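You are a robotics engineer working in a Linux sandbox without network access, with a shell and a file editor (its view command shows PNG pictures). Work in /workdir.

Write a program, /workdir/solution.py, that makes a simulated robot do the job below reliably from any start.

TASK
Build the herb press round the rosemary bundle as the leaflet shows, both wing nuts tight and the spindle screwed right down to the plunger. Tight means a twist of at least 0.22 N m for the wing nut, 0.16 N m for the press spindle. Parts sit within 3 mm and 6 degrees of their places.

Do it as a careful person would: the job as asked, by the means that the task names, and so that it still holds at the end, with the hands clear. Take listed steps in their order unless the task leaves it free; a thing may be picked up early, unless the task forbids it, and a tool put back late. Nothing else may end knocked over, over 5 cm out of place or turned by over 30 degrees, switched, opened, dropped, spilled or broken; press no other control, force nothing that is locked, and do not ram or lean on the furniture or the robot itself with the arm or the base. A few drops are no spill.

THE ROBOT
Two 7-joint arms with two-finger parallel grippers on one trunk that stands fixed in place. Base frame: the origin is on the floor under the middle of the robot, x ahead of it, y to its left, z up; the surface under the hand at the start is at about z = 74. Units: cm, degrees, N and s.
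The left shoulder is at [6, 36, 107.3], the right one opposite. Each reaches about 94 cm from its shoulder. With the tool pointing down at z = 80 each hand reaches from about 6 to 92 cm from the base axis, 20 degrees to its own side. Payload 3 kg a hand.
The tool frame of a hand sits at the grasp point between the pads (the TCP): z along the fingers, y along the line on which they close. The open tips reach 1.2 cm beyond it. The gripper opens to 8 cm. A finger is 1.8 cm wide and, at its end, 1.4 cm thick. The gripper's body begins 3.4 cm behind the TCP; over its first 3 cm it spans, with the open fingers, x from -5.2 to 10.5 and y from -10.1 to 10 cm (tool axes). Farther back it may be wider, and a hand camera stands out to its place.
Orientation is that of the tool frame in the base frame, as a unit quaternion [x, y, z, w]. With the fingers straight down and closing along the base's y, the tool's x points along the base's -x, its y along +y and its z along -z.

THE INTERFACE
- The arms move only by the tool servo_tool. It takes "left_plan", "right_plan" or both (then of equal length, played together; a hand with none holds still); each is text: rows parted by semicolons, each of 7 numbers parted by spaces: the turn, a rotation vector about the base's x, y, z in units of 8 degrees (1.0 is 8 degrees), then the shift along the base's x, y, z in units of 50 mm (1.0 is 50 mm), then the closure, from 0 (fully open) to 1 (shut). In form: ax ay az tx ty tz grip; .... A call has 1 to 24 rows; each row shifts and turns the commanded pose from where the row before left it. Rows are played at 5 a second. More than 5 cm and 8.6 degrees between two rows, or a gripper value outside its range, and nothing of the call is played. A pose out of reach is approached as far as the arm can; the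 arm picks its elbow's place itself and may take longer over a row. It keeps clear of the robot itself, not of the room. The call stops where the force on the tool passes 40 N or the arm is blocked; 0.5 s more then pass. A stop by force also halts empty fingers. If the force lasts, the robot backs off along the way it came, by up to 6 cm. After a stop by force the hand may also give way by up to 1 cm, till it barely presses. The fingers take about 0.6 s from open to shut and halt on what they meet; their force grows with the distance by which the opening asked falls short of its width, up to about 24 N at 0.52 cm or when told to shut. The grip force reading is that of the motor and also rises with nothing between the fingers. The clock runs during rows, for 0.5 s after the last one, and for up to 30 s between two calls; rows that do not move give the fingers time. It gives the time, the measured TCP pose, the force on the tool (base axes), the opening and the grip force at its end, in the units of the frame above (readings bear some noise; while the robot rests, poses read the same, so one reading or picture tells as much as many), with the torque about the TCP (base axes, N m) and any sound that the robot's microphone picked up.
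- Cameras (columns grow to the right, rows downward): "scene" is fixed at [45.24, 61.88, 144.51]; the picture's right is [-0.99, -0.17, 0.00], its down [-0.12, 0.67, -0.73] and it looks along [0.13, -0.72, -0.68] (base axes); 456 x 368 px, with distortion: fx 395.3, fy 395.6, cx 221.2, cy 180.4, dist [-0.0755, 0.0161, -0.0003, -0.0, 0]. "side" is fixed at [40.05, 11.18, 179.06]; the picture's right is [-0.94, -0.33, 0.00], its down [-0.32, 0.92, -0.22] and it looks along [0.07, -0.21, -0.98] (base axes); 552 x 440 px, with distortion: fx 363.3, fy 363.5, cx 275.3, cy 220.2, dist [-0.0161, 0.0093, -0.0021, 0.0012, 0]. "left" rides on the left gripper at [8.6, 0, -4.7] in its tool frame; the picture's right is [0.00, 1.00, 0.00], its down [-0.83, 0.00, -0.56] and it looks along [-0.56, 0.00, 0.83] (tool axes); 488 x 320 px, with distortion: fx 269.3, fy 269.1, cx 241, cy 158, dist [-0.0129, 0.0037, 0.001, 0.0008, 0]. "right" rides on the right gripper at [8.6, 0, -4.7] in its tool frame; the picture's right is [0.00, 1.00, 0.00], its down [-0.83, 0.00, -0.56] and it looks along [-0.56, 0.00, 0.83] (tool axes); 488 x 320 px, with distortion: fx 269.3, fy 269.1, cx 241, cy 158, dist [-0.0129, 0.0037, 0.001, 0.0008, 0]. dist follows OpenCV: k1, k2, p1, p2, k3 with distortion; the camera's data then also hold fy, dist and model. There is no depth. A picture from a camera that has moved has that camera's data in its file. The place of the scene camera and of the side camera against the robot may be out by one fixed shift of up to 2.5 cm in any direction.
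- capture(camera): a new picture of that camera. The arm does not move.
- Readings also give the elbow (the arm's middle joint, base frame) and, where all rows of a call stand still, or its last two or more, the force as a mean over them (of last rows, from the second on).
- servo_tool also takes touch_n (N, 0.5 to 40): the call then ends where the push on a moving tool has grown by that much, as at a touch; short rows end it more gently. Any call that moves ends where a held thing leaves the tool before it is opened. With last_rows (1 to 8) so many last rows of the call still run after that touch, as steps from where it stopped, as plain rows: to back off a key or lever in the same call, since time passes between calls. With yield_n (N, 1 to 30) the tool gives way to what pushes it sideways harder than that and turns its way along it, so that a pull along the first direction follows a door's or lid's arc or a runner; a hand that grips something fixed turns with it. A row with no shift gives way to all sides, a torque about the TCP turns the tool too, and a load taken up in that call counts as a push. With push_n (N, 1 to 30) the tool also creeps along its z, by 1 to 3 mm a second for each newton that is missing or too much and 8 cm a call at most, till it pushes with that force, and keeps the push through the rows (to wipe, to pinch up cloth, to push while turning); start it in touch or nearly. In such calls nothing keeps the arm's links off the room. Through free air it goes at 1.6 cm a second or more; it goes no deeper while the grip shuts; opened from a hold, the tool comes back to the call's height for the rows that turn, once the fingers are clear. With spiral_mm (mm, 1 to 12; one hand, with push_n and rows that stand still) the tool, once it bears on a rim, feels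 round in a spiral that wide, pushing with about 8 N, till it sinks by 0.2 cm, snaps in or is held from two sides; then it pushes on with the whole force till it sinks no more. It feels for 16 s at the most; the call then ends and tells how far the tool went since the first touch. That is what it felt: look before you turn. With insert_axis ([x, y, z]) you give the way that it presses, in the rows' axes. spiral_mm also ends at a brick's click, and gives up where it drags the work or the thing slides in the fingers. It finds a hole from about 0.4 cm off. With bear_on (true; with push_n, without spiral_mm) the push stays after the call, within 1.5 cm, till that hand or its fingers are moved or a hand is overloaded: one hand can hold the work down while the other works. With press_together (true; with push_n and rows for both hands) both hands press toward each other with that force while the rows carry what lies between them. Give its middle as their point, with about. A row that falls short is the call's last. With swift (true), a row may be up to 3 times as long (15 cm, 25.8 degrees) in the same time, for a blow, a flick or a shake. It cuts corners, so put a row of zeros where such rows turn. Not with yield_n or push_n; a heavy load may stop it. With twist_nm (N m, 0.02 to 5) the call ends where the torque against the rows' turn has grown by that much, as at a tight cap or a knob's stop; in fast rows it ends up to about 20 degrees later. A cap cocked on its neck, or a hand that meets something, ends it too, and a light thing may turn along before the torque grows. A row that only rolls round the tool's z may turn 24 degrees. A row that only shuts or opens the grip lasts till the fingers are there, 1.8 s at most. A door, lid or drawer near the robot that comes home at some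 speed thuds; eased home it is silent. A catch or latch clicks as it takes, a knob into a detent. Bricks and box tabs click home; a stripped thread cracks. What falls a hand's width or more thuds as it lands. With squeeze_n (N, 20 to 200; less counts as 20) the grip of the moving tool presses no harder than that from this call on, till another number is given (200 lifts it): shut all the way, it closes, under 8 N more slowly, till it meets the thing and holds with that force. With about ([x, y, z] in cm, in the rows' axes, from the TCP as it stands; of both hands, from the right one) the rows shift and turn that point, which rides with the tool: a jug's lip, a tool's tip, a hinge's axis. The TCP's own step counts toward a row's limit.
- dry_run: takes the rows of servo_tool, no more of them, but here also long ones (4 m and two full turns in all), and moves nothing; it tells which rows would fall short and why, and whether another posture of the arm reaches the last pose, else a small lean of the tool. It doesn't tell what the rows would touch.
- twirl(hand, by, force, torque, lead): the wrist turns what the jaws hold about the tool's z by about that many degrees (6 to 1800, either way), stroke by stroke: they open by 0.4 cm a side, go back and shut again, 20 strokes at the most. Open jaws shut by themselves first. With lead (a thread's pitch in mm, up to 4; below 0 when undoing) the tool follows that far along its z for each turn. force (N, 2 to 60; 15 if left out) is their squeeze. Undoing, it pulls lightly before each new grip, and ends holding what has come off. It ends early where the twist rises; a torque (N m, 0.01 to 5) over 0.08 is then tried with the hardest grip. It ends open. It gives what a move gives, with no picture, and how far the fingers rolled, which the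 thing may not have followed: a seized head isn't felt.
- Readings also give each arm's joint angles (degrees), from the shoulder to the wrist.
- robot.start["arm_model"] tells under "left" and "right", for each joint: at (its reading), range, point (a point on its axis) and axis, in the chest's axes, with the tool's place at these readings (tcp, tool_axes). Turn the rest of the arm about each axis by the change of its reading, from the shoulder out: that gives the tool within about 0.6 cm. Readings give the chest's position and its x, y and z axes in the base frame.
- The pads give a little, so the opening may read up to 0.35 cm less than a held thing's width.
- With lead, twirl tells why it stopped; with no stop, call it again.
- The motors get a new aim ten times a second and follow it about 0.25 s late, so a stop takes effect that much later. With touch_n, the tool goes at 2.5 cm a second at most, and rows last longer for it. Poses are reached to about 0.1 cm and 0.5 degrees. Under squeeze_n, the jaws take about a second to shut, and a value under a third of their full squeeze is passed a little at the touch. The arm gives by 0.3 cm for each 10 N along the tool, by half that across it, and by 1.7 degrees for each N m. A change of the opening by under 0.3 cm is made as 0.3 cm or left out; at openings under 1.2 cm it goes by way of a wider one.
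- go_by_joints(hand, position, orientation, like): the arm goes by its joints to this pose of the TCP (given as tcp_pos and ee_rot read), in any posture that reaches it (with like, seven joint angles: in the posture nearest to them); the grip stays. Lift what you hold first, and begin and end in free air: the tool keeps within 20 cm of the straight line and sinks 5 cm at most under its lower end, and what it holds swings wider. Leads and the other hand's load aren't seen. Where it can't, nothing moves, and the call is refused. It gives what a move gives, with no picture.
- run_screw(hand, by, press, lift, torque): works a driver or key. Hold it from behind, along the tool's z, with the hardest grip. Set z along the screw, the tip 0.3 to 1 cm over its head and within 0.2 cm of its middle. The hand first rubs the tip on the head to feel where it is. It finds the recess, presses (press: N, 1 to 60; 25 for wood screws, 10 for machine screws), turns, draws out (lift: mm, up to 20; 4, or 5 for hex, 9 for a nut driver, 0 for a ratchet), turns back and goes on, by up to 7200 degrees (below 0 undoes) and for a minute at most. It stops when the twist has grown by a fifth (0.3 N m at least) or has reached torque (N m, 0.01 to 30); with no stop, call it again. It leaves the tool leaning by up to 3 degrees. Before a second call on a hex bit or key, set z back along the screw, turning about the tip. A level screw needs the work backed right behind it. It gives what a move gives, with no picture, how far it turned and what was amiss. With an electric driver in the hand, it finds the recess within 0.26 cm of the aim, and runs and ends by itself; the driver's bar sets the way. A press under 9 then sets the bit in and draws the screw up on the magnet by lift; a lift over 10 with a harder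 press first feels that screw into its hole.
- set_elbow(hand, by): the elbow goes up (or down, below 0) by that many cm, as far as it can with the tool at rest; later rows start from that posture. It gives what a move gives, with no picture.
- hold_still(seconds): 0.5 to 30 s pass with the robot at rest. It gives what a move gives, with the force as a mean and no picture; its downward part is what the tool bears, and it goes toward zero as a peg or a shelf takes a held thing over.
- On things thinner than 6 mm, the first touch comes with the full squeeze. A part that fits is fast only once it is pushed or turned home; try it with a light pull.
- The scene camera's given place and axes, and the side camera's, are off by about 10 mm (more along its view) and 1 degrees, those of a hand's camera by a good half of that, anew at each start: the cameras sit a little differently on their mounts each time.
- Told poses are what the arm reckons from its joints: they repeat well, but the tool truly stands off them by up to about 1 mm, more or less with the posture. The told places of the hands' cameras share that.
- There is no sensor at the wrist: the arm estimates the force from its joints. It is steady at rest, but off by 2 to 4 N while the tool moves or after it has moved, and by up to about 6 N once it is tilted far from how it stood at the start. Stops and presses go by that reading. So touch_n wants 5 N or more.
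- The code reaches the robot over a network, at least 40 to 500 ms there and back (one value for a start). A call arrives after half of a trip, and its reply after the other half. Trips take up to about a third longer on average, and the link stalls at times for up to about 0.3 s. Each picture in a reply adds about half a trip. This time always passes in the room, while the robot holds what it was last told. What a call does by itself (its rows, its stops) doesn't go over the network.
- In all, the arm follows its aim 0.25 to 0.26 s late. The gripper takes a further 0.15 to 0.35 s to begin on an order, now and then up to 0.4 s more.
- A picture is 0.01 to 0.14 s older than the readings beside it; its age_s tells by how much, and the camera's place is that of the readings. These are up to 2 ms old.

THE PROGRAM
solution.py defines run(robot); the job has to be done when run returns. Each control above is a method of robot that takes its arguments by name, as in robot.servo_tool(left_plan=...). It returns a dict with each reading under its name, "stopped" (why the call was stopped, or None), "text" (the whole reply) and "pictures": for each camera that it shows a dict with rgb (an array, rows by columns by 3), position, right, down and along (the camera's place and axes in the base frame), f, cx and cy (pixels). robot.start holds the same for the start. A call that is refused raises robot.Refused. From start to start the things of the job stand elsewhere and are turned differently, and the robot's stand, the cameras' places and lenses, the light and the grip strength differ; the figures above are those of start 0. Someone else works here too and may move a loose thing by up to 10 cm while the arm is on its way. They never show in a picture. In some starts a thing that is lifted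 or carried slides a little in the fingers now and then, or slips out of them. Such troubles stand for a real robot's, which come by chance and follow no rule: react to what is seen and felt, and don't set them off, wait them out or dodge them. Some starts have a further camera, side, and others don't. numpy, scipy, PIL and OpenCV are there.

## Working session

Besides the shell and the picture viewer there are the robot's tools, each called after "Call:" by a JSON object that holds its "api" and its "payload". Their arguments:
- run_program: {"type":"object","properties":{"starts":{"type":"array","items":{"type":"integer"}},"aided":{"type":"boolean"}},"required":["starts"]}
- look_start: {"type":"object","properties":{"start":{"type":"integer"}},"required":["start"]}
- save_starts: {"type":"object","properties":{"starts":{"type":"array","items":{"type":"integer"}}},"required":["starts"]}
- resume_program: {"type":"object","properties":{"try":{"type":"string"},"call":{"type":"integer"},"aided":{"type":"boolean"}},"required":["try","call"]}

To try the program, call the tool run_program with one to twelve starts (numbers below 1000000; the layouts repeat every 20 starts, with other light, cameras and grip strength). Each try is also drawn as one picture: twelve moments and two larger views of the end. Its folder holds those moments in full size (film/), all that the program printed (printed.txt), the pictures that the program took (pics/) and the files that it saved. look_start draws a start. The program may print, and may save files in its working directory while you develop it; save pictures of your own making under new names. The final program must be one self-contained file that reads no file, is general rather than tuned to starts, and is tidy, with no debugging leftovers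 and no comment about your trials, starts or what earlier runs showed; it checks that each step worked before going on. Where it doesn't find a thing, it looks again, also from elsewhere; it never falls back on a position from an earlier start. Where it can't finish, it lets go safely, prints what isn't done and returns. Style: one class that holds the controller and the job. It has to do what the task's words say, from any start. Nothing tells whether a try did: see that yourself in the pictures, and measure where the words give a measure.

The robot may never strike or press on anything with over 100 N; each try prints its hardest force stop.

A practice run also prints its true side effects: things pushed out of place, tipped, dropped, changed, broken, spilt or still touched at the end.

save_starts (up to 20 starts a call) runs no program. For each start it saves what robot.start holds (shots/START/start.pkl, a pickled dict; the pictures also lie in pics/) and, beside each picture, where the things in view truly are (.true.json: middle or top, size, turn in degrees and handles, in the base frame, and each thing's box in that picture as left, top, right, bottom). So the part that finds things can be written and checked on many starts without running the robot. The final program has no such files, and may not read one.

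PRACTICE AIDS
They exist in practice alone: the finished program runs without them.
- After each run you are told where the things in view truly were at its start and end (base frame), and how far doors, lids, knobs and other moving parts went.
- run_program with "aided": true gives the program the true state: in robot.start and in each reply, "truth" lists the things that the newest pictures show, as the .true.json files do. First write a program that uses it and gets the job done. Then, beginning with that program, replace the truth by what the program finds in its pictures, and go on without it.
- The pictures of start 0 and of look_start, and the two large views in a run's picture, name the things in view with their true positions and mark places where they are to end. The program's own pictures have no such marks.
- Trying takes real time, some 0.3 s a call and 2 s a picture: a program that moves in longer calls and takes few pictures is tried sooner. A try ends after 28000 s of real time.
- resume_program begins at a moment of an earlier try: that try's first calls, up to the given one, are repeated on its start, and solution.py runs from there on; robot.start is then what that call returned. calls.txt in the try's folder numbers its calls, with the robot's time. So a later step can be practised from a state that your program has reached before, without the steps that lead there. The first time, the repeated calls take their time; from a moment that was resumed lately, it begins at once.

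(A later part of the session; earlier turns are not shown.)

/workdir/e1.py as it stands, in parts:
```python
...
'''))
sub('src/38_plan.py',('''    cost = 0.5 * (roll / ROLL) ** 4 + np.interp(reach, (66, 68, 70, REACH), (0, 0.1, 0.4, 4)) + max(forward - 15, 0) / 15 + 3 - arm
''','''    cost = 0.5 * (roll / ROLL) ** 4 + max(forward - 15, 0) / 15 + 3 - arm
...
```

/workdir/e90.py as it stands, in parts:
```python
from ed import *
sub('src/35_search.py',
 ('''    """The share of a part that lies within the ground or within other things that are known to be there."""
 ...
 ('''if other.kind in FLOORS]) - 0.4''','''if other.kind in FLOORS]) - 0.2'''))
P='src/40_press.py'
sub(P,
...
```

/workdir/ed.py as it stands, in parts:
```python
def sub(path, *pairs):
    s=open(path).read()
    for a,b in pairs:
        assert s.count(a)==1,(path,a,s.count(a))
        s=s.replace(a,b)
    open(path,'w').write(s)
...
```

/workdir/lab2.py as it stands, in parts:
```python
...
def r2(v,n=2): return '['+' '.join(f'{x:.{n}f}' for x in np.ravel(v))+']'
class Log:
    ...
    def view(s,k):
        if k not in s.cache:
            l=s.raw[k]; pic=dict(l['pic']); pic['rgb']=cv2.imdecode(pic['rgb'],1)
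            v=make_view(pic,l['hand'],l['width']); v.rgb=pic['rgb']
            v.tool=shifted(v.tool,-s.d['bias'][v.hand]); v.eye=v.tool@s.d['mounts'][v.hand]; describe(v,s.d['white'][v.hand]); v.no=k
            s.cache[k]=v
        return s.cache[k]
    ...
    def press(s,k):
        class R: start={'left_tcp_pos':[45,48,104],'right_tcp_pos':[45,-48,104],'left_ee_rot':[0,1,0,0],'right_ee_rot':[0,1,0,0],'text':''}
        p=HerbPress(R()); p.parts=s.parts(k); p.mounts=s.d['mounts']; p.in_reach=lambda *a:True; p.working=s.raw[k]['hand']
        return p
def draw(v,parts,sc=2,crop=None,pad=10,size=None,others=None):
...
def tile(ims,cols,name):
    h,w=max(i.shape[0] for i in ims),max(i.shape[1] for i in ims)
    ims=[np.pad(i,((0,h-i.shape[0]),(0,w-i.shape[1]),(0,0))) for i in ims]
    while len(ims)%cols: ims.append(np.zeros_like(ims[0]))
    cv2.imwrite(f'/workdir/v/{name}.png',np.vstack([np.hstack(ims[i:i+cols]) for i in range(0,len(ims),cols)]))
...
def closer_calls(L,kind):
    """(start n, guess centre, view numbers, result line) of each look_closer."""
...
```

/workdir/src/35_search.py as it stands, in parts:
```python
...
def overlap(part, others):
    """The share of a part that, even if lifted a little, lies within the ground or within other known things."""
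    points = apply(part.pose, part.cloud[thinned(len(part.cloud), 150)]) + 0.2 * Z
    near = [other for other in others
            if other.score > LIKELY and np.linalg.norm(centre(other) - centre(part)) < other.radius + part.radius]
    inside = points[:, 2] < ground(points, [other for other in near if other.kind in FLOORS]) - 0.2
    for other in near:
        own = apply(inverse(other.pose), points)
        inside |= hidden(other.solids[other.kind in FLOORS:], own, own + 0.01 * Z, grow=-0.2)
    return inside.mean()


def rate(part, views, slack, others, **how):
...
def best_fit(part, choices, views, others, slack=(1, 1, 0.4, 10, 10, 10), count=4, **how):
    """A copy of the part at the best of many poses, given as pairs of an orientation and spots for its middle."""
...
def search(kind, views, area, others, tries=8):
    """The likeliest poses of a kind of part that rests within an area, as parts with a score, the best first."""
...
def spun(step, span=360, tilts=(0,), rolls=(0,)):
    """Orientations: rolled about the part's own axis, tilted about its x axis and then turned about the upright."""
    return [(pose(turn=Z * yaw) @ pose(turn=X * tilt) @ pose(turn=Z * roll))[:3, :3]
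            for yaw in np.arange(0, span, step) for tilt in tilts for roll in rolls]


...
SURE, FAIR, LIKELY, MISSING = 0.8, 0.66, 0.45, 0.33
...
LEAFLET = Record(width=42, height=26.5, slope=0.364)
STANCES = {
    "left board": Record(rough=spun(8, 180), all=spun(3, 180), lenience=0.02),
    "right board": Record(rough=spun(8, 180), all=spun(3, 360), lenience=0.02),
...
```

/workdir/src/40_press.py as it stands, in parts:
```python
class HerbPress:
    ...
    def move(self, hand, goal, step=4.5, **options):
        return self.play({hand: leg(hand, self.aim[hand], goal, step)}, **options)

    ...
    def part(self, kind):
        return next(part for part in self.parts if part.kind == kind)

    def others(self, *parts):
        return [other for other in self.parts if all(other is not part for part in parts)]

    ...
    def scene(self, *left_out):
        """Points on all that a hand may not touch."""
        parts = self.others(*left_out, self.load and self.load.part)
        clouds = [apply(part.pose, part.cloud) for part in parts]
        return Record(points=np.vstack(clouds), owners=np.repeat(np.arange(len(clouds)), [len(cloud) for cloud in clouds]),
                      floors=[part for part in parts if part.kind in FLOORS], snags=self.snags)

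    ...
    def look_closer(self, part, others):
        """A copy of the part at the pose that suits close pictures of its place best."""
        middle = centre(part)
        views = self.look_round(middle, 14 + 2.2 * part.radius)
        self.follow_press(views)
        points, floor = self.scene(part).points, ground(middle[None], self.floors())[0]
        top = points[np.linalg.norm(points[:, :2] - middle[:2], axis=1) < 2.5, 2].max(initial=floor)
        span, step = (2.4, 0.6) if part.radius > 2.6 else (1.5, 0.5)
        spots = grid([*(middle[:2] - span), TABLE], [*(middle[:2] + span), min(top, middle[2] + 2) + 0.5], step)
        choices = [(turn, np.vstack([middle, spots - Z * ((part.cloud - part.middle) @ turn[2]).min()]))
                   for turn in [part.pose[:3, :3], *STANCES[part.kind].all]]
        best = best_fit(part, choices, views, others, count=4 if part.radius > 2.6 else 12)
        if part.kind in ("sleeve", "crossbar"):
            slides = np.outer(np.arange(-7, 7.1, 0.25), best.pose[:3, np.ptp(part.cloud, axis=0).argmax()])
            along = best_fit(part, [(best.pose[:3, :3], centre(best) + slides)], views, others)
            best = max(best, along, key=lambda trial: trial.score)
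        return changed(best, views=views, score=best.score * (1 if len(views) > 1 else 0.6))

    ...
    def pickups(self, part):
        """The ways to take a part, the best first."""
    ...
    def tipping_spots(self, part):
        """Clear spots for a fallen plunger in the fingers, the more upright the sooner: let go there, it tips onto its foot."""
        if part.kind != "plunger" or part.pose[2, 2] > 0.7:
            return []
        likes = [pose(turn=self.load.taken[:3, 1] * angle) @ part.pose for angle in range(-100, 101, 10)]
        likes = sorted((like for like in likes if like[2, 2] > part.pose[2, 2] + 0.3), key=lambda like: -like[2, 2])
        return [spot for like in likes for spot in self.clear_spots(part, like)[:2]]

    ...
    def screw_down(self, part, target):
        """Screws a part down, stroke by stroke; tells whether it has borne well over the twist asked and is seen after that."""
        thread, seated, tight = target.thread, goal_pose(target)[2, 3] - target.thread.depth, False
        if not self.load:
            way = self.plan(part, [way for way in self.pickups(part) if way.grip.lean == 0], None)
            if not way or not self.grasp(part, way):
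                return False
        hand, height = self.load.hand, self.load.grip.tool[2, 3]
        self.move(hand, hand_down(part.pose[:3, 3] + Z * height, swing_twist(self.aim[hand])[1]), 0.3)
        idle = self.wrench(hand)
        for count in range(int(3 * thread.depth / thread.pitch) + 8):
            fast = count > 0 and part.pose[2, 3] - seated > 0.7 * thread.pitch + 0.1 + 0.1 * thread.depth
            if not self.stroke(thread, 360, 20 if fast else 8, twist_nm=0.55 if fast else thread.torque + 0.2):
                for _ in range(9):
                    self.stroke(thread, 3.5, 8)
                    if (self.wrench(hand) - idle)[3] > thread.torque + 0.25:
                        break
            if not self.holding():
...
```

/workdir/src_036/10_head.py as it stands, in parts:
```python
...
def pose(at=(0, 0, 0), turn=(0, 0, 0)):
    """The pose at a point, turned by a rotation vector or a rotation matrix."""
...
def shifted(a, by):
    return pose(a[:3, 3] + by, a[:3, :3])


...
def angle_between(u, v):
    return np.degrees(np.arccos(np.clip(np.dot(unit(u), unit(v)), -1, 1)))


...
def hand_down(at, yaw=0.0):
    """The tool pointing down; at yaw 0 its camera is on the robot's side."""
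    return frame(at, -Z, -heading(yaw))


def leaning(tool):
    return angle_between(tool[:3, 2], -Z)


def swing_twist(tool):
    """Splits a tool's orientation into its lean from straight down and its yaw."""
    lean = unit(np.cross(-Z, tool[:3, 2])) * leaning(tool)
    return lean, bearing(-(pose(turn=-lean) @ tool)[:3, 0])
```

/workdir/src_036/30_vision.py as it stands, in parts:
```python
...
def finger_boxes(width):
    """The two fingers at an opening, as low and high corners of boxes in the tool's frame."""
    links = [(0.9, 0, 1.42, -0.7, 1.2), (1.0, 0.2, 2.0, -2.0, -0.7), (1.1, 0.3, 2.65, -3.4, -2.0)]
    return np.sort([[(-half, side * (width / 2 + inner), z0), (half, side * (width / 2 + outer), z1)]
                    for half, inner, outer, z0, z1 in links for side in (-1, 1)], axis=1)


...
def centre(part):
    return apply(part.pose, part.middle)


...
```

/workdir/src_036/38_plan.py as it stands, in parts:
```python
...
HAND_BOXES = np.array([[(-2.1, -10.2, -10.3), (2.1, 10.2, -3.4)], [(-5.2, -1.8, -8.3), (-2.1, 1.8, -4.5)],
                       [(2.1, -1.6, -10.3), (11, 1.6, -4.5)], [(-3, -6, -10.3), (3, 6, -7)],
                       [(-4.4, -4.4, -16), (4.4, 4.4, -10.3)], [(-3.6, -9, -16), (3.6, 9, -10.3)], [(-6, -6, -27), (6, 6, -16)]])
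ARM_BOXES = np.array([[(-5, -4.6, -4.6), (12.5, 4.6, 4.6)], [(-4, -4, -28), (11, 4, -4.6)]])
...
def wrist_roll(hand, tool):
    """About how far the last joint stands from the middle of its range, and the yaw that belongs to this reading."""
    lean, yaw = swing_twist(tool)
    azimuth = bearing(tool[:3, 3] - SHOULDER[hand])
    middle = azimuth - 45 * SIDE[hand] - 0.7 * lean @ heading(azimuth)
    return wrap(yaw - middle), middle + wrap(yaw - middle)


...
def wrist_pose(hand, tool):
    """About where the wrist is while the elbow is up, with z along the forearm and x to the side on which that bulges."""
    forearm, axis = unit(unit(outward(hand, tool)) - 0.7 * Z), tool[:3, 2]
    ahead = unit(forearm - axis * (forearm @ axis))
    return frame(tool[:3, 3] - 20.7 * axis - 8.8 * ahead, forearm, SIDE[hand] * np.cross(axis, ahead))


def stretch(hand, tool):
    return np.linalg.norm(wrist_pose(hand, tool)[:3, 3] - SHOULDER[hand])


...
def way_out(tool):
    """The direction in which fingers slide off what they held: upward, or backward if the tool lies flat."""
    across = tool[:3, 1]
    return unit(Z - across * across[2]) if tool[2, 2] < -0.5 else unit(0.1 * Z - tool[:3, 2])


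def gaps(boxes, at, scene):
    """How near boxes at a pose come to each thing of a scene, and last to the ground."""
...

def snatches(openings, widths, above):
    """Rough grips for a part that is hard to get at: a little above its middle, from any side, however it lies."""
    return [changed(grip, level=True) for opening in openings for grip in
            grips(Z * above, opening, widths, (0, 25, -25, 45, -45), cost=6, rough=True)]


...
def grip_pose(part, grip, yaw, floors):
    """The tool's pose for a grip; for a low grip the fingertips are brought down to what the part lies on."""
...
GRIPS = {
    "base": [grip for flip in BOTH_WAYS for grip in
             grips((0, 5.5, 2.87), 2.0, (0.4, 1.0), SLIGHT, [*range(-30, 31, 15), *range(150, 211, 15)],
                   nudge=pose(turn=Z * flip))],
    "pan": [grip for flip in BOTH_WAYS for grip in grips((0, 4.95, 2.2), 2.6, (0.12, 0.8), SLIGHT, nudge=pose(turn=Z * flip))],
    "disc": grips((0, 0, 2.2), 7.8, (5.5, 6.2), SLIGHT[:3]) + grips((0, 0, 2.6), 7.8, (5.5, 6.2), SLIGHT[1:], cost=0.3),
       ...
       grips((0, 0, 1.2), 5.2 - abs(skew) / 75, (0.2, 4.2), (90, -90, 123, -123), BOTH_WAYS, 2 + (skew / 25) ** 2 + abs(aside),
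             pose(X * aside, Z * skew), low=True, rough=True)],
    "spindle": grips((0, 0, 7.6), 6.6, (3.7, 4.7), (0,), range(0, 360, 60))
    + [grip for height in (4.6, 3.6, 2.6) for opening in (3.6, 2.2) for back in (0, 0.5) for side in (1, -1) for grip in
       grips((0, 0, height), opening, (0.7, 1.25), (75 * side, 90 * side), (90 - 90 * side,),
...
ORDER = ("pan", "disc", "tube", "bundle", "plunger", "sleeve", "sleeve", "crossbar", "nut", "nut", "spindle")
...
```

```bash
cd /workdir && sed -n '/< screw_down = False/,$p' runs/037_start406/out.txt | grep -E "look_closer|survey|find" | cut -c1-150 | head -50; sed -n 60,255p src/30_vision.py
```

```text
  > find nut [74.29 -9.67 89.72] tilt 0.0 sc 0.00 ERR [12.39 12.43 14.12] ttilt 90 yaw -69/-58 t=496.2 n=259 r=1528
    > look_closer nut [74.29 -9.67 89.72] tilt 0.0 sc 0.00 ERR [12.39 12.43 14.12] ttilt 90 yaw -69/-58 list14 t=496.2 n=259 r=1528
    < look_closer = nut [74.40 -9.74 77.91] tilt 10.2 sc 0.39 ERR [12.50 12.36 2.31] ttilt 90 yaw 106/-58 
    > look_closer nut [89.51 -23.12 74.37] tilt 84.2 sc 0.50 ERR [0.21 -0.12 -0.73] ttilt 180 yaw 154/-31 list14 t=520.3 n=271 r=1573
    < look_closer = nut [89.82 -23.31 74.74] tilt 120.9 sc 0.45 ERR [0.52 -0.31 -0.36] ttilt 180 yaw -161/-31 
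    > look_closer nut [66.40 -3.46 75.97] tilt 82.6 sc 0.48 ERR [4.50 18.64 0.37] ttilt 90 yaw 111/-58 list14 t=537.7 n=278 r=1601
    < look_closer = nut [67.92 -3.70 77.08] tilt 94.7 sc 0.58 ERR [6.02 18.40 1.48] ttilt 90 yaw 42/-58 
    > look_closer nut [66.40 -3.46 75.97] tilt 82.6 sc 0.48 ERR [4.50 18.64 0.37] ttilt 90 yaw 111/-58 list14 t=550.7 n=284 r=1625
    < look_closer = nut [68.21 -1.88 76.39] tilt 113.9 sc 0.60 ERR [6.31 20.22 0.79] ttilt 90 yaw 31/-58 
    > look_closer nut [67.00 -5.50 76.30] tilt 83.8 sc 0.40 ERR [5.10 16.60 0.70] ttilt 90 yaw 97/-58 list14 t=564.6 n=290 r=1650
    < look_closer = nut [68.29 -4.64 76.80] tilt 64.0 sc 0.71 ERR [6.39 17.46 1.20] ttilt 90 yaw 106/-58 
  < find = True nut [68.29 -4.64 76.80] tilt 64.0 sc 1.00 ERR [6.39 17.46 1.20] ttilt 90 yaw 106/-58
  > find nut [68.29 -4.64 76.80] tilt 64.0 sc 0.00 ERR [6.39 17.46 1.20] ttilt 90 yaw 106/-58 t=578.5 n=296 r=1680
    > look_closer nut [68.29 -4.64 76.80] tilt 64.0 sc 0.00 ERR [6.39 17.46 1.20] ttilt 90 yaw 106/-58 list14 t=578.5 n=296 r=1680
    < look_closer = nut [68.00 -2.52 76.33] tilt 94.3 sc 0.80 ERR [6.10 19.58 0.73] ttilt 90 yaw 19/-58 
  < find = True nut [68.00 -2.52 76.33] tilt 94.3 sc 1.00 ERR [6.10 19.58 0.73] ttilt 90 yaw 19/-58
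  > find nut [68.00 -2.52 76.33] tilt 94.3 sc 0.00 ERR [6.10 19.58 0.73] ttilt 90 yaw 19/-58 t=595.7 n=303 r=1712
    > look_closer nut [68.00 -2.52 76.33] tilt 94.3 sc 0.00 ERR [6.10 19.58 0.73] ttilt 90 yaw 19/-58 list14 t=595.7 n=303 r=1712
    < look_closer = nut [68.44 -0.86 75.71] tilt 127.9 sc 0.66 ERR [6.54 21.24 0.11] ttilt 90 yaw 39/-58 
    > look_closer nut [66.03 -2.25 76.33] tilt 85.6 sc 0.43 ERR [4.13 19.85 0.73] ttilt 90 yaw 109/-58 list14 t=625.5 n=315 r=1773
    < look_closer = nut [67.48 -2.40 76.55] tilt 8.3 sc 0.61 ERR [5.58 19.70 0.95] ttilt 90 yaw 102/-58 
    > look_closer nut [79.17 -9.35 75.79] tilt 118.2 sc 0.41 ERR [-10.13 13.65 0.69] ttilt 180 yaw -92/-31 list14 t=642.0 n=321 r=1803
    < look_closer = nut [77.58 -8.17 77.38] tilt 96.7 sc 0.40 ERR [-11.72 14.83 2.28] ttilt 180 yaw -72/-31 
    > look_closer nut [63.43 3.57 76.21] tilt 83.8 sc 0.40 ERR [1.53 25.67 0.61] ttilt 90 yaw 59/-58 list14 t=657.4 n=327 r=1830
    < look_closer = nut [63.11 2.22 75.14] tilt 88.3 sc 0.07 ERR [1.21 24.32 -0.46] ttilt 90 yaw 17/-58 
    > look_closer nut [82.73 12.24 75.58] tilt 103.2 sc 0.38 ERR [-6.57 35.24 0.48] ttilt 180 yaw -85/-31 list14 t=673.0 n=334 r=1859
    < look_closer = nut [83.42 13.09 75.37] tilt 54.9 sc 0.22 ERR [-5.88 36.09 0.27] ttilt 180 yaw -131/-31 
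    > survey <bound method look of <<run_path>.HerbPress object at 0x7fbfb12cc830>> t=685.4 n=340 r=1882
    < survey = list16 
    > look_closer nut [89.29 -23.23 74.42] tilt 73.1 sc 0.55 ERR [-0.01 -0.23 -0.68] ttilt 180 yaw 147/-31 list14 t=730.4 n=367 r=1974
    < look_closer = nut [89.77 -23.28 74.77] tilt 119.1 sc 0.46 ERR [0.47 -0.28 -0.33] ttilt 180 yaw -161/-31 
    > look_closer nut [59.19 57.31 74.62] tilt 66.4 sc 0.50 ERR [-2.71 79.41 -0.98] ttilt 90 yaw 74/-58 list14 t=755.1 n=374 r=2012
    < look_closer = nut [59.21 56.51 76.03] tilt 86.3 sc 0.45 ERR [-2.69 78.61 0.43] ttilt 90 yaw 91/-58 
    > look_closer nut [66.20 -3.15 76.21] tilt 13.4 sc 0.39 ERR [4.30 18.95 0.61] ttilt 90 yaw 105/-58 list14 t=771.8 n=381 r=2043
    < look_closer = nut [68.27 -4.47 76.12] tilt 77.5 sc 0.66 ERR [6.37 17.63 0.52] ttilt 90 yaw 82/-58 
  < find = True nut [68.27 -4.47 76.12] tilt 77.5 sc 1.00 ERR [6.37 17.63 0.52] ttilt 90 yaw 82/-58
  > find nut [68.27 -4.47 76.12] tilt 77.5 sc 0.00 ERR [6.37 17.63 0.52] ttilt 90 yaw 82/-58 t=787.7 n=388 r=2078
    > look_closer nut [68.27 -4.47 76.12] tilt 77.5 sc 0.00 ERR [6.37 17.63 0.52] ttilt 90 yaw 82/-58 list14 t=787.7 n=388 r=2078
    < look_closer = nut [69.28 -5.05 76.46] tilt 97.4 sc 0.72 ERR [7.38 17.05 0.86] ttilt 90 yaw -157/-58 
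  < find = True nut [69.28 -5.05 76.46] tilt 97.4 sc 1.00 ERR [7.38 17.05 0.86] ttilt 90 yaw -157/-58
  > find nut [69.28 -5.05 76.46] tilt 97.4 sc 0.00 ERR [7.38 17.05 0.86] ttilt 90 yaw -157/-58 t=805.0 n=394 r=2114
    > look_closer nut [69.28 -5.05 76.46] tilt 97.4 sc 0.00 ERR [7.38 17.05 0.86] ttilt 90 yaw -157/-58 list14 t=805.0 n=394 r=2114
    < look_closer = nut [68.08 -3.94 76.59] tilt 9.4 sc 0.82 ERR [6.18 18.16 0.99] ttilt 90 yaw 107/-58 
  < find = True nut [68.08 -3.94 76.59] tilt 9.4 sc 1.00 ERR [6.18 18.16 0.99] ttilt 90 yaw 107/-58
  > find nut [68.08 -3.94 76.59] tilt 9.4 sc 0.00 ERR [6.18 18.16 0.99] ttilt 90 yaw 107/-58 t=821.6 n=400 r=2149
    > look_closer nut [68.08 -3.94 76.59] tilt 9.4 sc 0.00 ERR [6.18 18.16 0.99] ttilt 90 yaw 107/-58 list14 t=821.6 n=400 r=2149
    < look_closer = nut [69.23 -5.05 76.05] tilt 96.8 sc 0.94 ERR [7.33 17.05 0.45] ttilt 90 yaw -167/-58 
  < find = True nut [69.23 -5.05 76.05] tilt 96.8 sc 1.00 ERR [7.33 17.05 0.45] ttilt 90 yaw -167/-58

def pair_features(views, found, mount, band, ratio):
    """The spots that two views share: the views' numbers, the rays and the spot's size."""
    pairs = []
    for i, j in combinations(range(len(views)), 2):
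        one, other = views[i].tool @ mount, views[j].tool @ mount
        gap = other[:3, 3] - one[:3, 3]
        if np.linalg.norm(gap) < 5 or min(len(found[i].rays), len(found[j].rays)) < 2:
            continue
        unlike = np.sqrt(np.maximum(2 - 2 * found[i].codes @ found[j].codes.T, 0))
        p, q = np.nonzero(unlike < 0.62)
        a, b = found[i].rays[p] @ one[:3, :3].T, found[j].rays[q] @ other[:3, :3].T
        possible = (np.abs(skew_error(a, b, unit(gap))) < band) & (np.min(ray_depths(a, b, gap), axis=0) > 10)
        table = np.full(unlike.shape, 0.62)
        table[p[possible], q[possible]] = unlike[p[possible], q[possible]]
        best, second = np.partition(table, 1, axis=1)[:, :2].T
        partner = table.argmin(axis=1)
        for k in np.nonzero((best < ratio * second) & (table.argmin(axis=0)[partner] == np.arange(len(best))))[0]:
            pairs.append((i, j, found[i].rays[k], found[j].rays[partner[k]], max(found[i].sizes[k], found[j].sizes[partner[k]])))
    return [np.array(column) for column in zip(*pairs)]


def calibrate(views):
    """Finds how a camera sits on its hand, and the points in space that its views share."""
    found = [features(view) for view in views]
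    tools = np.array([view.tool for view in views])
    change = np.zeros(6)

    def lines(trial):
        eyes = tools @ CAMERA @ pose(trial[:3], trial[3:])
        return (np.einsum("nij,nj->ni", eyes[first, :3, :3], a), np.einsum("nij,nj->ni", eyes[second, :3, :3], b),
                eyes[first, :3, 3], eyes[second, :3, 3] - eyes[first, :3, 3])

    def misses(trial):
        u, v, _, gap = lines(trial)
        return np.concatenate([skew_error(u, v, unit(gap)) / np.sqrt(1 + (sizes / 5) ** 2), 0.5 * trial])

    for band, ratio, scales in ((14, 0.72, (3, 1)), (2.5, 0.85, (1, 0.4))):
        pairs = pair_features(views, found, CAMERA @ pose(change[:3], change[3:]), band, ratio)
        if not pairs:
            return CAMERA, np.zeros((0, 3))
        first, second, a, b, sizes = pairs
        for scale in scales:
            change = least_squares(misses, change, loss="cauchy", f_scale=scale, max_nfev=20).x
    u, v, start, gap = lines(change)
    sharp = (np.abs(misses(change)[:-6]) < 0.7) & ((u * v).sum(axis=1) < 0.985)
    return CAMERA @ pose(change[:3], change[3:]), (start + u * ray_depths(u, v, gap)[0][:, None])[sharp]


def make_part(kind, at, solids=None):
    """A part at a pose. Its views are those that show it there; its mate is the part that it is mounted on."""
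    solids = solids or SHAPES[kind]
    points = np.vstack([s.points for s in solids])
    middle = (points.min(axis=0) + points.max(axis=0)) / 2
    standing = solids[1:] if kind in FLOORS else solids
    return Record(kind=kind, solids=solids, pose=at, middle=middle, radius=np.linalg.norm(points - middle, axis=1).max(),
                  cloud=np.vstack([points] + [s.skin for s in standing]), score=0.0, views=[], mate=None,
                  boxes=np.array([[s.points.min(axis=0), s.points.max(axis=0)] for s in solids]))


def joined(parts):
    """Several parts as one, in the frame of the first."""
    solids = []
    for part in parts:
        at = inverse(parts[0].pose) @ part.pose
        solids += [changed(s, place=at @ s.place, back=inverse(at @ s.place), skin=apply(at, s.skin), points=apply(at, s.points),
                           tangents=s.tangents @ at[:3, :3].T) for s in part.solids]
    return make_part(parts[0].kind, parts[0].pose, solids)


def centre(part):
    return apply(part.pose, part.middle)


def in_sight(view, points, others=()):
    """Tells which points of the base frame the picture shows, with the fingers and other parts in the way."""
    eye = view.eye[:3, 3]
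    pixels, depth = project(view, points)
    seen = (depth > 3) & (pixels > 3).all(axis=1) & (pixels < np.array(view.image.shape[1::-1]) - 4).all(axis=1)
    if not seen.any():
        return seen
    back = inverse(view.tool)
    seen[seen] = ~hidden(view.fingers, apply(back, points[seen]), apply(back, eye), grow=0.15)
    for other in others:
        gap, way = centre(other) - eye, points - eye
        share = np.clip(way @ gap / (way ** 2).sum(axis=1), 0, 1)
        near = seen & (np.linalg.norm(way * share[:, None] - gap, axis=1) < other.radius)
        if near.any():
            back = inverse(other.pose)
            seen[near] = ~hidden(other.solids, apply(back, points[near]), apply(back, eye), grow=-0.03)
    return seen


def visible_edges(view, part, others):
    """The part's edge points that a view shows, and their tangents, in the part's frame."""
    points, tangents = contour(part.solids, apply(inverse(part.pose), view.eye[:3, 3]))
    world = apply(part.pose, points)
    broadside = np.abs((unit(world - view.eye[:3, 3]) * (tangents @ part.pose[:3, :3].T)).sum(axis=1)) < 0.92
    seen = broadside & in_sight(view, world, [other for other in others if other is not part])
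    return points[seen], tangents[seen]


def match_edges(view, at, points, tangents, reach):
    """Looks across each edge point of a part at a pose for the picture's edge within some pixels, more from near by."""
    world = apply(at, points)
    pixels, depth = project(view, world)
    zoom = np.clip(24 / depth.mean(), 1, 2.2)
    reach = reach * zoom
    along = unit(project(view, world + 0.02 * tangents @ at[:3, :3].T)[0] - pixels)
    across = along @ [[0, 1], [-1, 0]]
    steps = np.arange(-int(4 * reach) - 4, int(4 * reach) + 5) / 2
    line = pixels[:, None] + across[:, None] * steps[:, None]
    before, middle, after = (sample(view.image, line + along[:, None] * k) for k in (-1.2, 0, 1.2))
    profile = (before + middle + after) / 3
    slope = np.linalg.norm(profile[:, 2:] - profile[:, :-2], axis=2)
    drift = np.linalg.norm(after - before, axis=2)[:, 2:-2] / 2.4
    strength = np.maximum(slope[:, 1:-1] - drift, 0) / (profile[:, 2:-2].mean(axis=2) + 25)
    peaks = (slope[:, 1:-1] >= slope[:, :-2]) & (slope[:, 1:-1] > slope[:, 2:])
    merit = peaks * np.sqrt(strength) * np.exp(-0.5 * (steps[2:-2] / reach) ** 2)
    row, k = np.arange(len(points)), merit.argmax(axis=1)
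    low, top, high = slope[row, k], slope[row, k + 1], slope[row, k + 2]
    offset = steps[k + 2] + 0.25 * np.clip((low - high) / np.minimum(low - 2 * top + high, -1e-9), -2, 2)
    weight = peaks[row, k] * strength[row, k] ** 2 / (strength[row, k] ** 2 + 0.04 ** 2)
    pull = np.stack([((project(view, world + 0.01 * axis)[0] - pixels) * across).sum(axis=1) / 0.01 for axis in (X, Y, Z)], 1)
    return Record(world=world, pixels=pixels, offset=offset, pull=pull, weight=weight,
                  trust=weight / (1 + (offset / (0.6 * reach)) ** 2) / (0.7 * reach) ** 2,
                  met=weight * np.exp(-0.5 * (offset / (0.9 * zoom)) ** 2))


def levers(match, axes):
    """How a shift and a turn in the given axes move each matched point across its edge."""
    pull = match.pull @ axes[:3, :3]
    return np.hstack([pull, np.radians(np.cross(apply(inverse(axes), match.world), pull))])


def fit_pose(part, views, slack, others=(), axes=None, reaches=(4, 3, 2, 1.5, 1, 1)):
    """Moves a part onto its edges in the views, held by a slack in each of six ways; returns the share of edges met."""
    axes = pose(centre(part)) if axes is None else axes
    stiffness, moved, matches = 1 / np.square(slack), np.zeros(6), []
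    for count, reach in enumerate(reaches):
        if count % 3 == 0:
            edges = [(view, *visible_edges(view, part, others)) for view in views]
        matches = [match_edges(view, part.pose, points, tangents, reach) for view, points, tangents in edges if len(points)]
        system, force = np.diag(stiffness), -stiffness * moved
        for match in matches:
            rows = levers(match, axes)
            system += rows.T @ (rows * match.trust[:, None])
            force += rows.T @ (match.trust * match.offset)
        step = np.linalg.solve(system, force)
        moved += step
        part.pose = axes @ pose(step[:3], step[3:]) @ inverse(axes) @ part.pose
    met = np.concatenate([np.zeros(0)] + [match.met for match in matches])
    return met.sum() / max(len(met), 25)


def fit_mounts(parts, views, mounts, reaches=(2.5, 2, 1.5, 1.5, 1, 1, 1)):
    """Adjusts the cameras' mounts together with the parts' poses until all views agree."""
    size = 6 * (len(parts) + len(HANDS))
    stiffness = 1 / np.square(np.concatenate([[1, 1, 1, 10, 10, 10]] * len(parts) + [[0.3] * 6] * len(HANDS)))
    edges = [(view, k, *visible_edges(view, part, parts)) for view in views for k, part in enumerate(parts)]
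    for reach in reaches:
        system, force = np.diag(stiffness), np.zeros(size)
        for view, k, points, tangents in edges:
            if len(points):
                match = match_edges(view, parts[k].pose, points, tangents, reach)
                rows = np.hstack([levers(match, pose(centre(parts[k]))), -levers(match, view.eye)])
                cells = np.concatenate([6 * k + np.arange(6), 6 * (len(parts) + HANDS.index(view.hand)) + np.arange(6)])
                system[np.ix_(cells, cells)] += rows.T @ (rows * match.trust[:, None])
                force[cells] += rows.T @ (match.trust * match.offset)
        for view in views:
            if view.width > 7.9:
                match = match_edges(view, view.tool, *pad_edges(), reach)
                rows, weights = -levers(match, view.eye), 4 * match.trust
                cells = 6 * (len(parts) + HANDS.index(view.hand)) + np.arange(6)
                system[np.ix_(cells, cells)] += rows.T @ (rows * weights[:, None])
                force[cells] += rows.T @ (weights * match.offset)
        steps = np.linalg.solve(system, force).reshape(-1, 6)
        for part, step in zip(parts, steps):
            part.pose = shifted(turned(part.pose, step[3:], centre(part)), step[:3])
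        for hand, step in zip(HANDS, steps[len(parts):]):
            mounts[hand] = mounts[hand] @ pose(step[:3], step[3:])
        for view in views:
            view.eye = view.tool @ mounts[view.hand]


def table_white(views):
    """The colour in which a camera shows the bare table."""
    grid = np.array([(x, y, TABLE) for x in np.arange(45, 92, 2.0) for y in np.arange(-56, 57, 2.0)])
    colours = np.vstack([sample(view.image, project(view, grid[None])[0])[0][in_sight(view, grid)] for view in views])
    return np.median(colours[colours[:, 2] >= np.percentile(colours[:, 2], 65)], axis=0)


def tints(colours, white):
    """Redness, yellowness and brightness against the table's white, all as logarithms."""
    red, green, blue = np.moveaxis(np.log(np.maximum(colours, 0) / white + 0.06), -1, 0)
    return np.stack([red - green, green - blue, (red + green + blue) / 3], axis=-1)
```

```bash
cd /workdir && grep -E "look_closer" runs/037_start402/out.txt | tail -12 | cut -c1-120; cat > t82.py <<'EOF'
from lab2 import *
import collections
C=collections.defaultdict(list)
for f in sorted(glob.glob('runs/0*/out.txt')):
    last={}
    for l in open(f):
        m=re.search(r'> find (\w+) .* ttilt (\d+)',l)
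        m2=re.search(r'< find = (\w+) (\w+) \[(\S+) (\S+) (\S+)\] tilt (\S+) .*ERR \[(\S+) (\S+) (\S+)\] ttilt (\d+)',l)
        if m2:
            k=m2.group(2); t=int(m2.group(10)); z=float(m2.group(5))-float(m2.group(9))
            if t>5 and last.get(k)!=t: C[k].append((t,round(z,1)))
            last[k]=t
for k,v in C.items(): print(k,sorted(collections.Counter(v).items()))
EOF
python t82.py
```

```text
    > look_closer plunger [59.09 6.95 87.40] tilt 0.2 sc 0.00 ERR [-1.01 -4.65 7.70] ttilt 68 yaw 158/106 list14 t=272.0
    < look_closer = plunger [59.59 9.42 78.66] tilt 117.3 sc 0.68 ERR [-0.51 -2.18 -1.04] ttilt 68 yaw -13/106 
    > look_closer plunger [59.59 9.42 78.66] tilt 117.3 sc 0.00 ERR [-0.51 -2.18 -1.04] ttilt 68 yaw -13/106 list14 t=28
    < look_closer = plunger [59.61 9.43 78.71] tilt 116.5 sc 0.76 ERR [-0.49 -2.17 -0.99] ttilt 68 yaw -13/106 
    > look_closer plunger [59.61 9.43 78.71] tilt 116.5 sc 0.00 ERR [-0.49 -2.17 -0.99] ttilt 68 yaw -13/106 list14 t=29
    < look_closer = plunger [59.75 9.56 78.74] tilt 118.7 sc 0.75 ERR [-0.35 -2.04 -0.96] ttilt 68 yaw -8/106 
    > look_closer plunger [59.75 9.56 78.74] tilt 118.7 sc 0.00 ERR [-0.35 -2.04 -0.96] ttilt 68 yaw -8/106 list14 t=311
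    < look_closer = plunger [59.75 9.61 78.75] tilt 119.8 sc 0.71 ERR [-0.35 -1.99 -0.95] ttilt 68 yaw -7/106 
    > look_closer plunger [59.75 9.61 78.75] tilt 119.8 sc 0.00 ERR [-0.35 -1.99 -0.95] ttilt 68 yaw -7/106 list14 t=325
    < look_closer = plunger [59.76 9.65 78.79] tilt 120.3 sc 0.72 ERR [-0.34 -1.95 -0.91] ttilt 68 yaw -4/106 
    > look_closer plunger [59.76 9.65 78.79] tilt 120.3 sc 0.00 ERR [-0.34 -1.95 -0.91] ttilt 68 yaw -4/106 list14 t=339
    < look_closer = plunger [60.01 9.16 78.65] tilt 116.4 sc 0.67 ERR [-0.09 -2.44 -1.05] ttilt 68 yaw 6/106 
nut [((28, 76.1), 1), ((81, 75.8), 1), ((82, 75.5), 1), ((83, 75.6), 4), ((90, 74.8), 3), ((90, 75.6), 184), ((122, 74.8), 1), ((122, 75.6), 23), ((139, 75.4), 1)]
bundle [((90, 76.0), 1), ((90, 76.1), 5), ((90, 76.9), 3), ((180, 79.7), 1)]
spindle [((68, 76.0), 9), ((69, 76.0), 1), ((71, 76.1), 1), ((72, 76.2), 1), ((73, 76.2), 2), ((75, 75.6), 4), ((75, 76.3), 5), ((75, 76.4), 37), ((82, 75.9), 2), ((89, 29.8), 1), ((180, 78.1), 1)]
sleeve [((90, 75.7), 2)]
plunger [((18, 76.2), 1), ((19, 76.2), 1), ((68, 79.7), 1), ((115, 75.5), 6), ((115, 76.3), 2), ((180, 76.5), 1)]
pan [((7, 76.2), 1)]
tube [((13, 77.5), 1), ((90, 76.5), 5), ((90, 77.3), 6), ((180, 77.8), 1)]
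disc [((180, 75.8), 1)]
crossbar [((11, 75.5), 1)]
```

```bash
cd /workdir && cp -r src src_037 && cat > e91.py <<'EOF'
from ed import *
sub('src/35_search.py',
 ('''    """The share of a part that, even if lifted a little, lies within the ground or within other known things."""
''','''    """The share of a part that, even if lifted a little, lies within the ground or within other known things.

    For a nut the pan counts as full, since what it mirrors looks much like one.
    """
'''),
 ('''own + 0.01 * Z, grow=-0.2)
''','''own + 0.01 * Z, grow=-0.2)
        if (part.kind, other.kind) == ("nut", "pan"):
            inside |= (np.linalg.norm(own[:, :2], axis=1) < 5.1) & (own[:, 2] < 3.4)
'''),
 ('''STANCES = {
''','''ODD_STANCES = spun(15, tilts=range(20, 181, 20), rolls=[90])
STANCES = {
'''))
P='src/40_press.py'
sub(P,
 ('''        choices = [(turn, np.vstack([middle, spots - Z * ((part.cloud - part.middle) @ turn[2]).min()]))
                   for turn in [part.pose[:3, :3], *STANCES[part.kind].all]]
        best = best_fit(part, choices, views, others, count=4 if part.radius > 2.6 else 12)
''','''
        def best_of(turns):
            choices = [(turn, np.vstack([middle, spots - Z * ((part.cloud - part.middle) @ turn[2]).min()])) for turn in turns]
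            return best_fit(part, choices, views, others, count=4 if part.radius > 2.6 else 12)

        best = best_of([part.pose[:3, :3], *STANCES[part.kind].all])
        if best.score < 0.95 and part.kind in ORDER:
            odd = best_of(ODD_STANCES)
            best = odd if odd.score > max(SURE, best.score + 0.1) else best
'''),
 ('''        self.move(hand, hand_down(part.pose[:3, 3] + Z * height, swing_twist(self.aim[hand])[1]), 0.3)
''','''        self.move(hand, hand_down([*part.pose[:2, 3], self.aim[hand][2, 3] - 0.15], swing_twist(self.aim[hand])[1]), 0.3)
'''),
 ('''        """Clear spots for a fallen plunger in the fingers, the more upright the sooner: let go there, it tips onto its foot."""
        if part.kind != "plunger" or part.pose[2, 2] > 0.7:
''','''        """Clear spots, the more upright the sooner, on which a fallen plunger tips onto its foot, or a nut off its wings."""
        if part.pose[2, 2] > {"plunger": 0.7, "nut": -0.85}.get(part.kind, -2):
'''))
sub('src/38_plan.py',
 ('''             pose(X * aside, Z * skew), low=True, rough=True)],
''','''             pose(X * aside, Z * skew), low=True, rough=True)]
    + snatches((3.2, 5.0), (1.3, 4.2), 0.4),
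'''))
EOF
python e91.py && cat > t83.py <<'EOF'
from lab2 import *
def test(run,kind,sel):
    L=Log(run)
    for n,c,ks,res in closer_calls(L,kind):
        if not sel(n): continue
        p=L.press(ks[0]); part=min([q for q in p.parts if q.kind==kind],key=lambda q:np.linalg.norm(centre(q)-c) if kind!='nut' else -centre(q)[0])
        part.pose=shifted(part.pose,c-centre(part))
        views=[L.view(k) for k in ks]; p.look_round=lambda *a:views
        t=time.time(); b=p.look_closer(part,p.others(part))
        print(n,c,'was',res[16:70],'| now',centre(b),round(angle_between(b.pose[:3,2],Z)),round(b.score,2),round(time.time()-t,1))
        if b.score>SURE:
            part.pose=b.pose; pk=p.pickups(part); print('   pickups',[(w.hand,w.grip.lean,w.grip.rough,w.grip.level,round(w.cost,1),round(leaning(w.tool))) for w in pk[:5]])
test('037_start402','plunger',lambda n:n<165)
test('037_start406','nut',lambda n:258<n<400)
EOF
python t83.py
```

```text
144 [59.09  6.95 87.4 ] was plunger [59.59 9.42 78.66] tilt 117.3 sc 0.68 ERR [-0. | now [59.59  9.43 78.64] 118 0.68 5.9
150 [59.59  9.42 78.66] was plunger [59.61 9.43 78.71] tilt 116.5 sc 0.76 ERR [-0. | now [60.07 11.65 79.76] 67 1.03 4.4
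   pickups [('left', 0, False, False, np.float64(0.6), 67), ('left', -12, False, False, np.float64(0.8), 55), ('left', 0, False, False, np.float64(0.9), 67), ('left', 0, False, False, np.float64(1.1), 67), ('left', -24, False, False, np.float64(1.1), 43)]
156 [59.61  9.43 78.71] was plunger [59.75 9.56 78.74] tilt 118.7 sc 0.75 ERR [-0. | now [60.08 11.64 79.75] 67 1.03 4.7
   pickups [('left', 0, False, False, np.float64(0.6), 67), ('left', -12, False, False, np.float64(0.8), 55), ('left', 0, False, False, np.float64(0.9), 67), ('left', -24, False, False, np.float64(1.2), 43), ('left', 0, False, False, np.float64(1.2), 67)]
162 [59.75  9.56 78.74] was plunger [59.75 9.61 78.75] tilt 119.8 sc 0.71 ERR [-0. | now [60.07 11.64 79.76] 67 0.99 4.7
   pickups [('left', 0, False, False, np.float64(0.6), 67), ('left', -12, False, False, np.float64(0.8), 55), ('left', 0, False, False, np.float64(0.9), 67), ('left', -24, False, False, np.float64(1.2), 43), ('left', -12, False, False, np.float64(1.2), 55)]
259 [74.29 -9.67 89.72] was nut [74.40 -9.74 77.91] tilt 10.2 sc 0.39 ERR [12.50 1 | now [73.05 -8.55 82.03] 77 0.42 9.1
271 [ 89.51 -23.12  74.37] was nut [89.82 -23.31 74.74] tilt 120.9 sc 0.45 ERR [0.52  | now [ 89.3  -23.08  75.09] 179 0.94 1.9
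   pickups []
278 [66.4  -3.46 75.97] was nut [67.92 -3.70 77.08] tilt 94.7 sc 0.58 ERR [6.02 18 | now [66.48 -4.6  78.71] 88 0.38 3.7
284 [66.4  -3.46 75.97] was nut [68.21 -1.88 76.39] tilt 113.9 sc 0.60 ERR [6.31 2 | now [67.75 -5.35 78.59] 66 0.0 3.8
290 [67.  -5.5 76.3] was nut [68.29 -4.64 76.80] tilt 64.0 sc 0.71 ERR [6.39 17 | now [68.18 -5.36 77.81] 97 0.0 4.0
296 [68.29 -4.64 76.8 ] was nut [68.00 -2.52 76.33] tilt 94.3 sc 0.80 ERR [6.10 19 | now [69.46 -5.69 79.92] 87 0.53 4.4
303 [68.   -2.52 76.33] was nut [68.44 -0.86 75.71] tilt 127.9 sc 0.66 ERR [6.54 2 | now [67.42 -0.92 80.44] 81 0.47 4.0
315 [66.03 -2.25 76.33] was nut [67.48 -2.40 76.55] tilt 8.3 sc 0.61 ERR [5.58 19. | now [67.05 -0.88 79.6 ] 94 0.13 4.2
321 [79.17 -9.35 75.79] was nut [77.58 -8.17 77.38] tilt 96.7 sc 0.40 ERR [-11.72  | now [77.6  -8.17 77.39] 98 0.4 2.6
327 [63.43  3.57 76.21] was nut [63.11 2.22 75.14] tilt 88.3 sc 0.07 ERR [1.21 24. | now [62.98  3.46 75.68] 87 0.08 2.7
334 [82.73 12.24 75.58] was nut [83.42 13.09 75.37] tilt 54.9 sc 0.22 ERR [-5.88 3 | now [83.43 13.11 75.36] 54 0.23 2.3
367 [ 89.29 -23.23  74.42] was nut [89.77 -23.28 74.77] tilt 119.1 sc 0.46 ERR [0.47  | now [ 89.3  -23.04  75.06] 178 0.95 2.0
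   pickups []
374 [59.19 57.31 74.62] was nut [59.21 56.51 76.03] tilt 86.3 sc 0.45 ERR [-2.69 7 | now [59.21 56.51 76.03] 86 0.45 1.9
381 [66.2  -3.15 76.21] was nut [68.27 -4.47 76.12] tilt 77.5 sc 0.66 ERR [6.37 17 | now [67.79 -2.62 76.85] 91 0.0 4.1
388 [68.27 -4.47 76.12] was nut [69.28 -5.05 76.46] tilt 97.4 sc 0.72 ERR [7.38 17 | now [69.93 -5.38 76.39] 94 0.0 3.9
394 [69.28 -5.05 76.46] was nut [68.08 -3.94 76.59] tilt 9.4 sc 0.82 ERR [6.18 18. | now [68.25 -3.61 76.18] 77 0.0 3.8
```

```bash
cd /workdir && cat > e92.py <<'EOF'
from ed import *
sub('src/38_plan.py',
 ('def snatches(openings, widths, above):','def snatches(openings, widths, above, low=False):'),
 ('(0, 25, -25, 45, -45), cost=6, rough=True)]','(0, 25, -25, 45, -45), cost=6, low=low, rough=True)]'),
 ('snatches((3.2, 5.0), (1.3, 4.2), 0.4)','snatches((3.6, 5.0), (1.3, 4.2), 0.2, low=True)'))
EOF
python e92.py && cat > t84.py <<'EOF'
from lab2 import *
L=Log('037_start406')
n,c,ks,res=[x for x in closer_calls(L,'nut') if x[0]==271][0]
p=L.press(ks[0]); part=max([q for q in p.parts if q.kind=='nut'],key=lambda q:centre(q)[0])
part.pose=shifted(part.pose,c-centre(part)); views=[L.view(k) for k in ks]; p.look_round=lambda *a:views
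b=p.look_closer(part,p.others(part)); part.pose=b.pose
t=time.time(); pk=p.pickups(part); print(time.time()-t,[(w.hand,w.grip.lean,w.grip.rough,w.grip.level,round(float(w.cost),1),round(leaning(w.tool))) for w in pk[:8]])
sc=p.scene()
for g in GRIPS['nut'][-10:]:
    best=[]
    for yaw in g.yaws:
        tool=grip_pose(part,g,yaw,sc.floors)
        if stretch('right',tool)<73: best.append((yaw,round(stretch('right',tool),1),round(stretch('right',shifted(tool,7*way_out(tool))),1),round(wrist_roll('right',tool)[0]),r2(gaps(finger_boxes(g.opening),tool,sc).min()),r2(gaps(HAND_BOXES,tool,sc).min()),r2(gaps(ARM_BOXES,wrist_pose('right',tool),sc).min())))
    print(g.opening,g.lean,best[:7])
tile([draw(v,[b],2) for v in views],2,'a')
EOF
python t84.py | sed 's/np.float64//g' | cut -c1-600
```

```text
0.4559957981109619 []
3.6 0 []
3.6 25 [(135, (72.5), (71.4), 67, '[0.03]', '[0.83]', '[0.00]'), (150, (71.1), (70.0), 85, '[0.03]', '[2.31]', '[0.00]'), (165, (70.2), (68.9), 104, '[0.03]', '[2.44]', '[0.00]'), (180, (69.7), (68.4), 124, '[0.03]', '[2.44]', '[0.77]'), (195, (69.7), (68.3), 143, '[0.03]', '[2.44]', '[1.27]'), (210, (70.1), (68.8), 163, '[0.01]', '[2.44]', '[1.49]'), (225, (70.9), (69.8), -178, '[0.00]', '[2.44]', '[3.00]')]
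3.6 -25 [(0, (69.7), (68.4), -56, '[0.03]', '[0.13]', '[0.77]'), (15, (69.7), (68.3), -37, '[0.03]', '[0.13]', '[1.27]'), (30, (70.1), (68.8), -17, '[0.01]', '[0.13]', '[1.49]'), (45, (70.9), (69.8), 2, '[0.00]', '[0.13]', '[3.00]'), (60, (72.2), (71.2), 20, '[0.00]', '[0.13]', '[3.00]'), (315, (72.5), (71.4), -113, '[0.03]', '[0.68]', '[0.00]'), (330, (71.1), (70.0), -95, '[0.03]', '[0.13]', '[0.00]')]
3.6 45 [(135, (71.2), (69.9), 56, '[0.03]', '[0.00]', '[0.63]'), (150, (69.3), (67.9), 76, '[0.03]', '[0.00]', '[1.43]'), (165, (68.4), (66.7), 98, '[0.03]', '[0.22]', '[0.03]'), (180, (67.8), (65.9), 121, '[0.03]', '[0.22]', '[-0.79]'), (195, (67.7), (65.7), 145, '[0.03]', '[0.22]', '[0.57]'), (210, (68.3), (66.6), 168, '[0.01]', '[0.22]', '[2.84]'), (225, (69.1), (67.6), -170, '[0.00]', '[0.22]', '[3.00]')]
3.6 -45 [(0, (67.8), (65.9), -59, '[0.03]', '[-3.88]', '[-0.79]'), (15, (67.7), (65.7), -35, '[0.03]', '[-3.88]', '[0.57]'), (30, (68.3), (66.6), -12, '[0.01]', '[-3.88]', '[2.84]'), (45, (69.1), (67.6), 10, '[0.00]', '[-3.88]', '[3.00]'), (60, (70.8), (69.4), 31, '[0.00]', '[-3.88]', '[3.00]'), (315, (71.2), (69.9), -124, '[0.03]', '[-3.08]', '[0.63]'), (330, (69.3), (67.9), -104, '[0.03]', '[-3.88]', '[1.43]')]
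5.0 0 []
5.0 25 [(135, (72.5), (71.4), 67, '[0.03]', '[0.83]', '[0.00]'), (150, (71.1), (70.0), 85, '[0.03]', '[2.31]', '[0.00]'), (165, (70.2), (68.9), 104, '[0.03]', '[2.44]', '[0.00]'), (180, (69.7), (68.4), 124, '[0.03]', '[2.44]', '[0.77]'), (195, (69.7), (68.3), 143, '[0.03]', '[2.44]', '[1.27]'), (210, (70.1), (68.8), 163, '[0.03]', '[2.44]', '[1.49]'), (225, (70.9), (69.8), -178, '[0.03]', '[2.44]', '[3.00]')]
5.0 -25 [(0, (69.7), (68.4), -56, '[0.03]', '[0.13]', '[0.77]'), (15, (69.7), (68.3), -37, '[0.03]', '[0.13]', '[1.27]'), (30, (70.1), (68.8), -17, '[0.03]', '[0.13]', '[1.49]'), (45, (70.9), (69.8), 2, '[0.03]', '[0.13]', '[3.00]'), (60, (72.2), (71.2), 20, '[0.03]', '[0.13]', '[3.00]'), (315, (72.5), (71.4), -113, '[0.03]', '[0.68]', '[0.00]'), (330, (71.1), (70.0), -95, '[0.03]', '[0.13]', '[0.00]')]
5.0 45 [(135, (71.2), (69.9), 56, '[0.03]', '[0.00]', '[0.63]'), (150, (69.3), (67.9), 76, '[0.03]', '[0.00]', '[1.43]'), (165, (68.4), (66.7), 98, '[0.03]', '[0.22]', '[0.03]'), (180, (67.8), (65.9), 121, '[0.03]', '[0.22]', '[-0.79]'), (195, (67.7), (65.7), 145, '[0.03]', '[0.22]', '[0.57]'), (210, (68.3), (66.6), 168, '[0.03]', '[0.22]', '[2.84]'), (225, (69.1), (67.6), -170, '[0.03]', '[0.22]', '[3.00]')]
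5.0 -45 [(0, (67.8), (65.9), -59, '[0.03]', '[-3.88]', '[-0.79]'), (15, (67.7), (65.7), -35, '[0.03]', '[-3.88]', '[0.57]'), (30, (68.3), (66.6), -12, '[0.03]', '[-3.88]', '[2.84]'), (45, (69.1), (67.6), 10, '[0.03]', '[-3.88]', '[3.00]'), (60, (70.8), (69.4), 31, '[0.03]', '[-3.88]', '[3.00]'), (315, (71.2), (69.9), -124, '[0.03]', '[-3.08]', '[0.63]'), (330, (69.3), (67.9), -104, '[0.03]', '[-3.88]', '[1.43]')]
```

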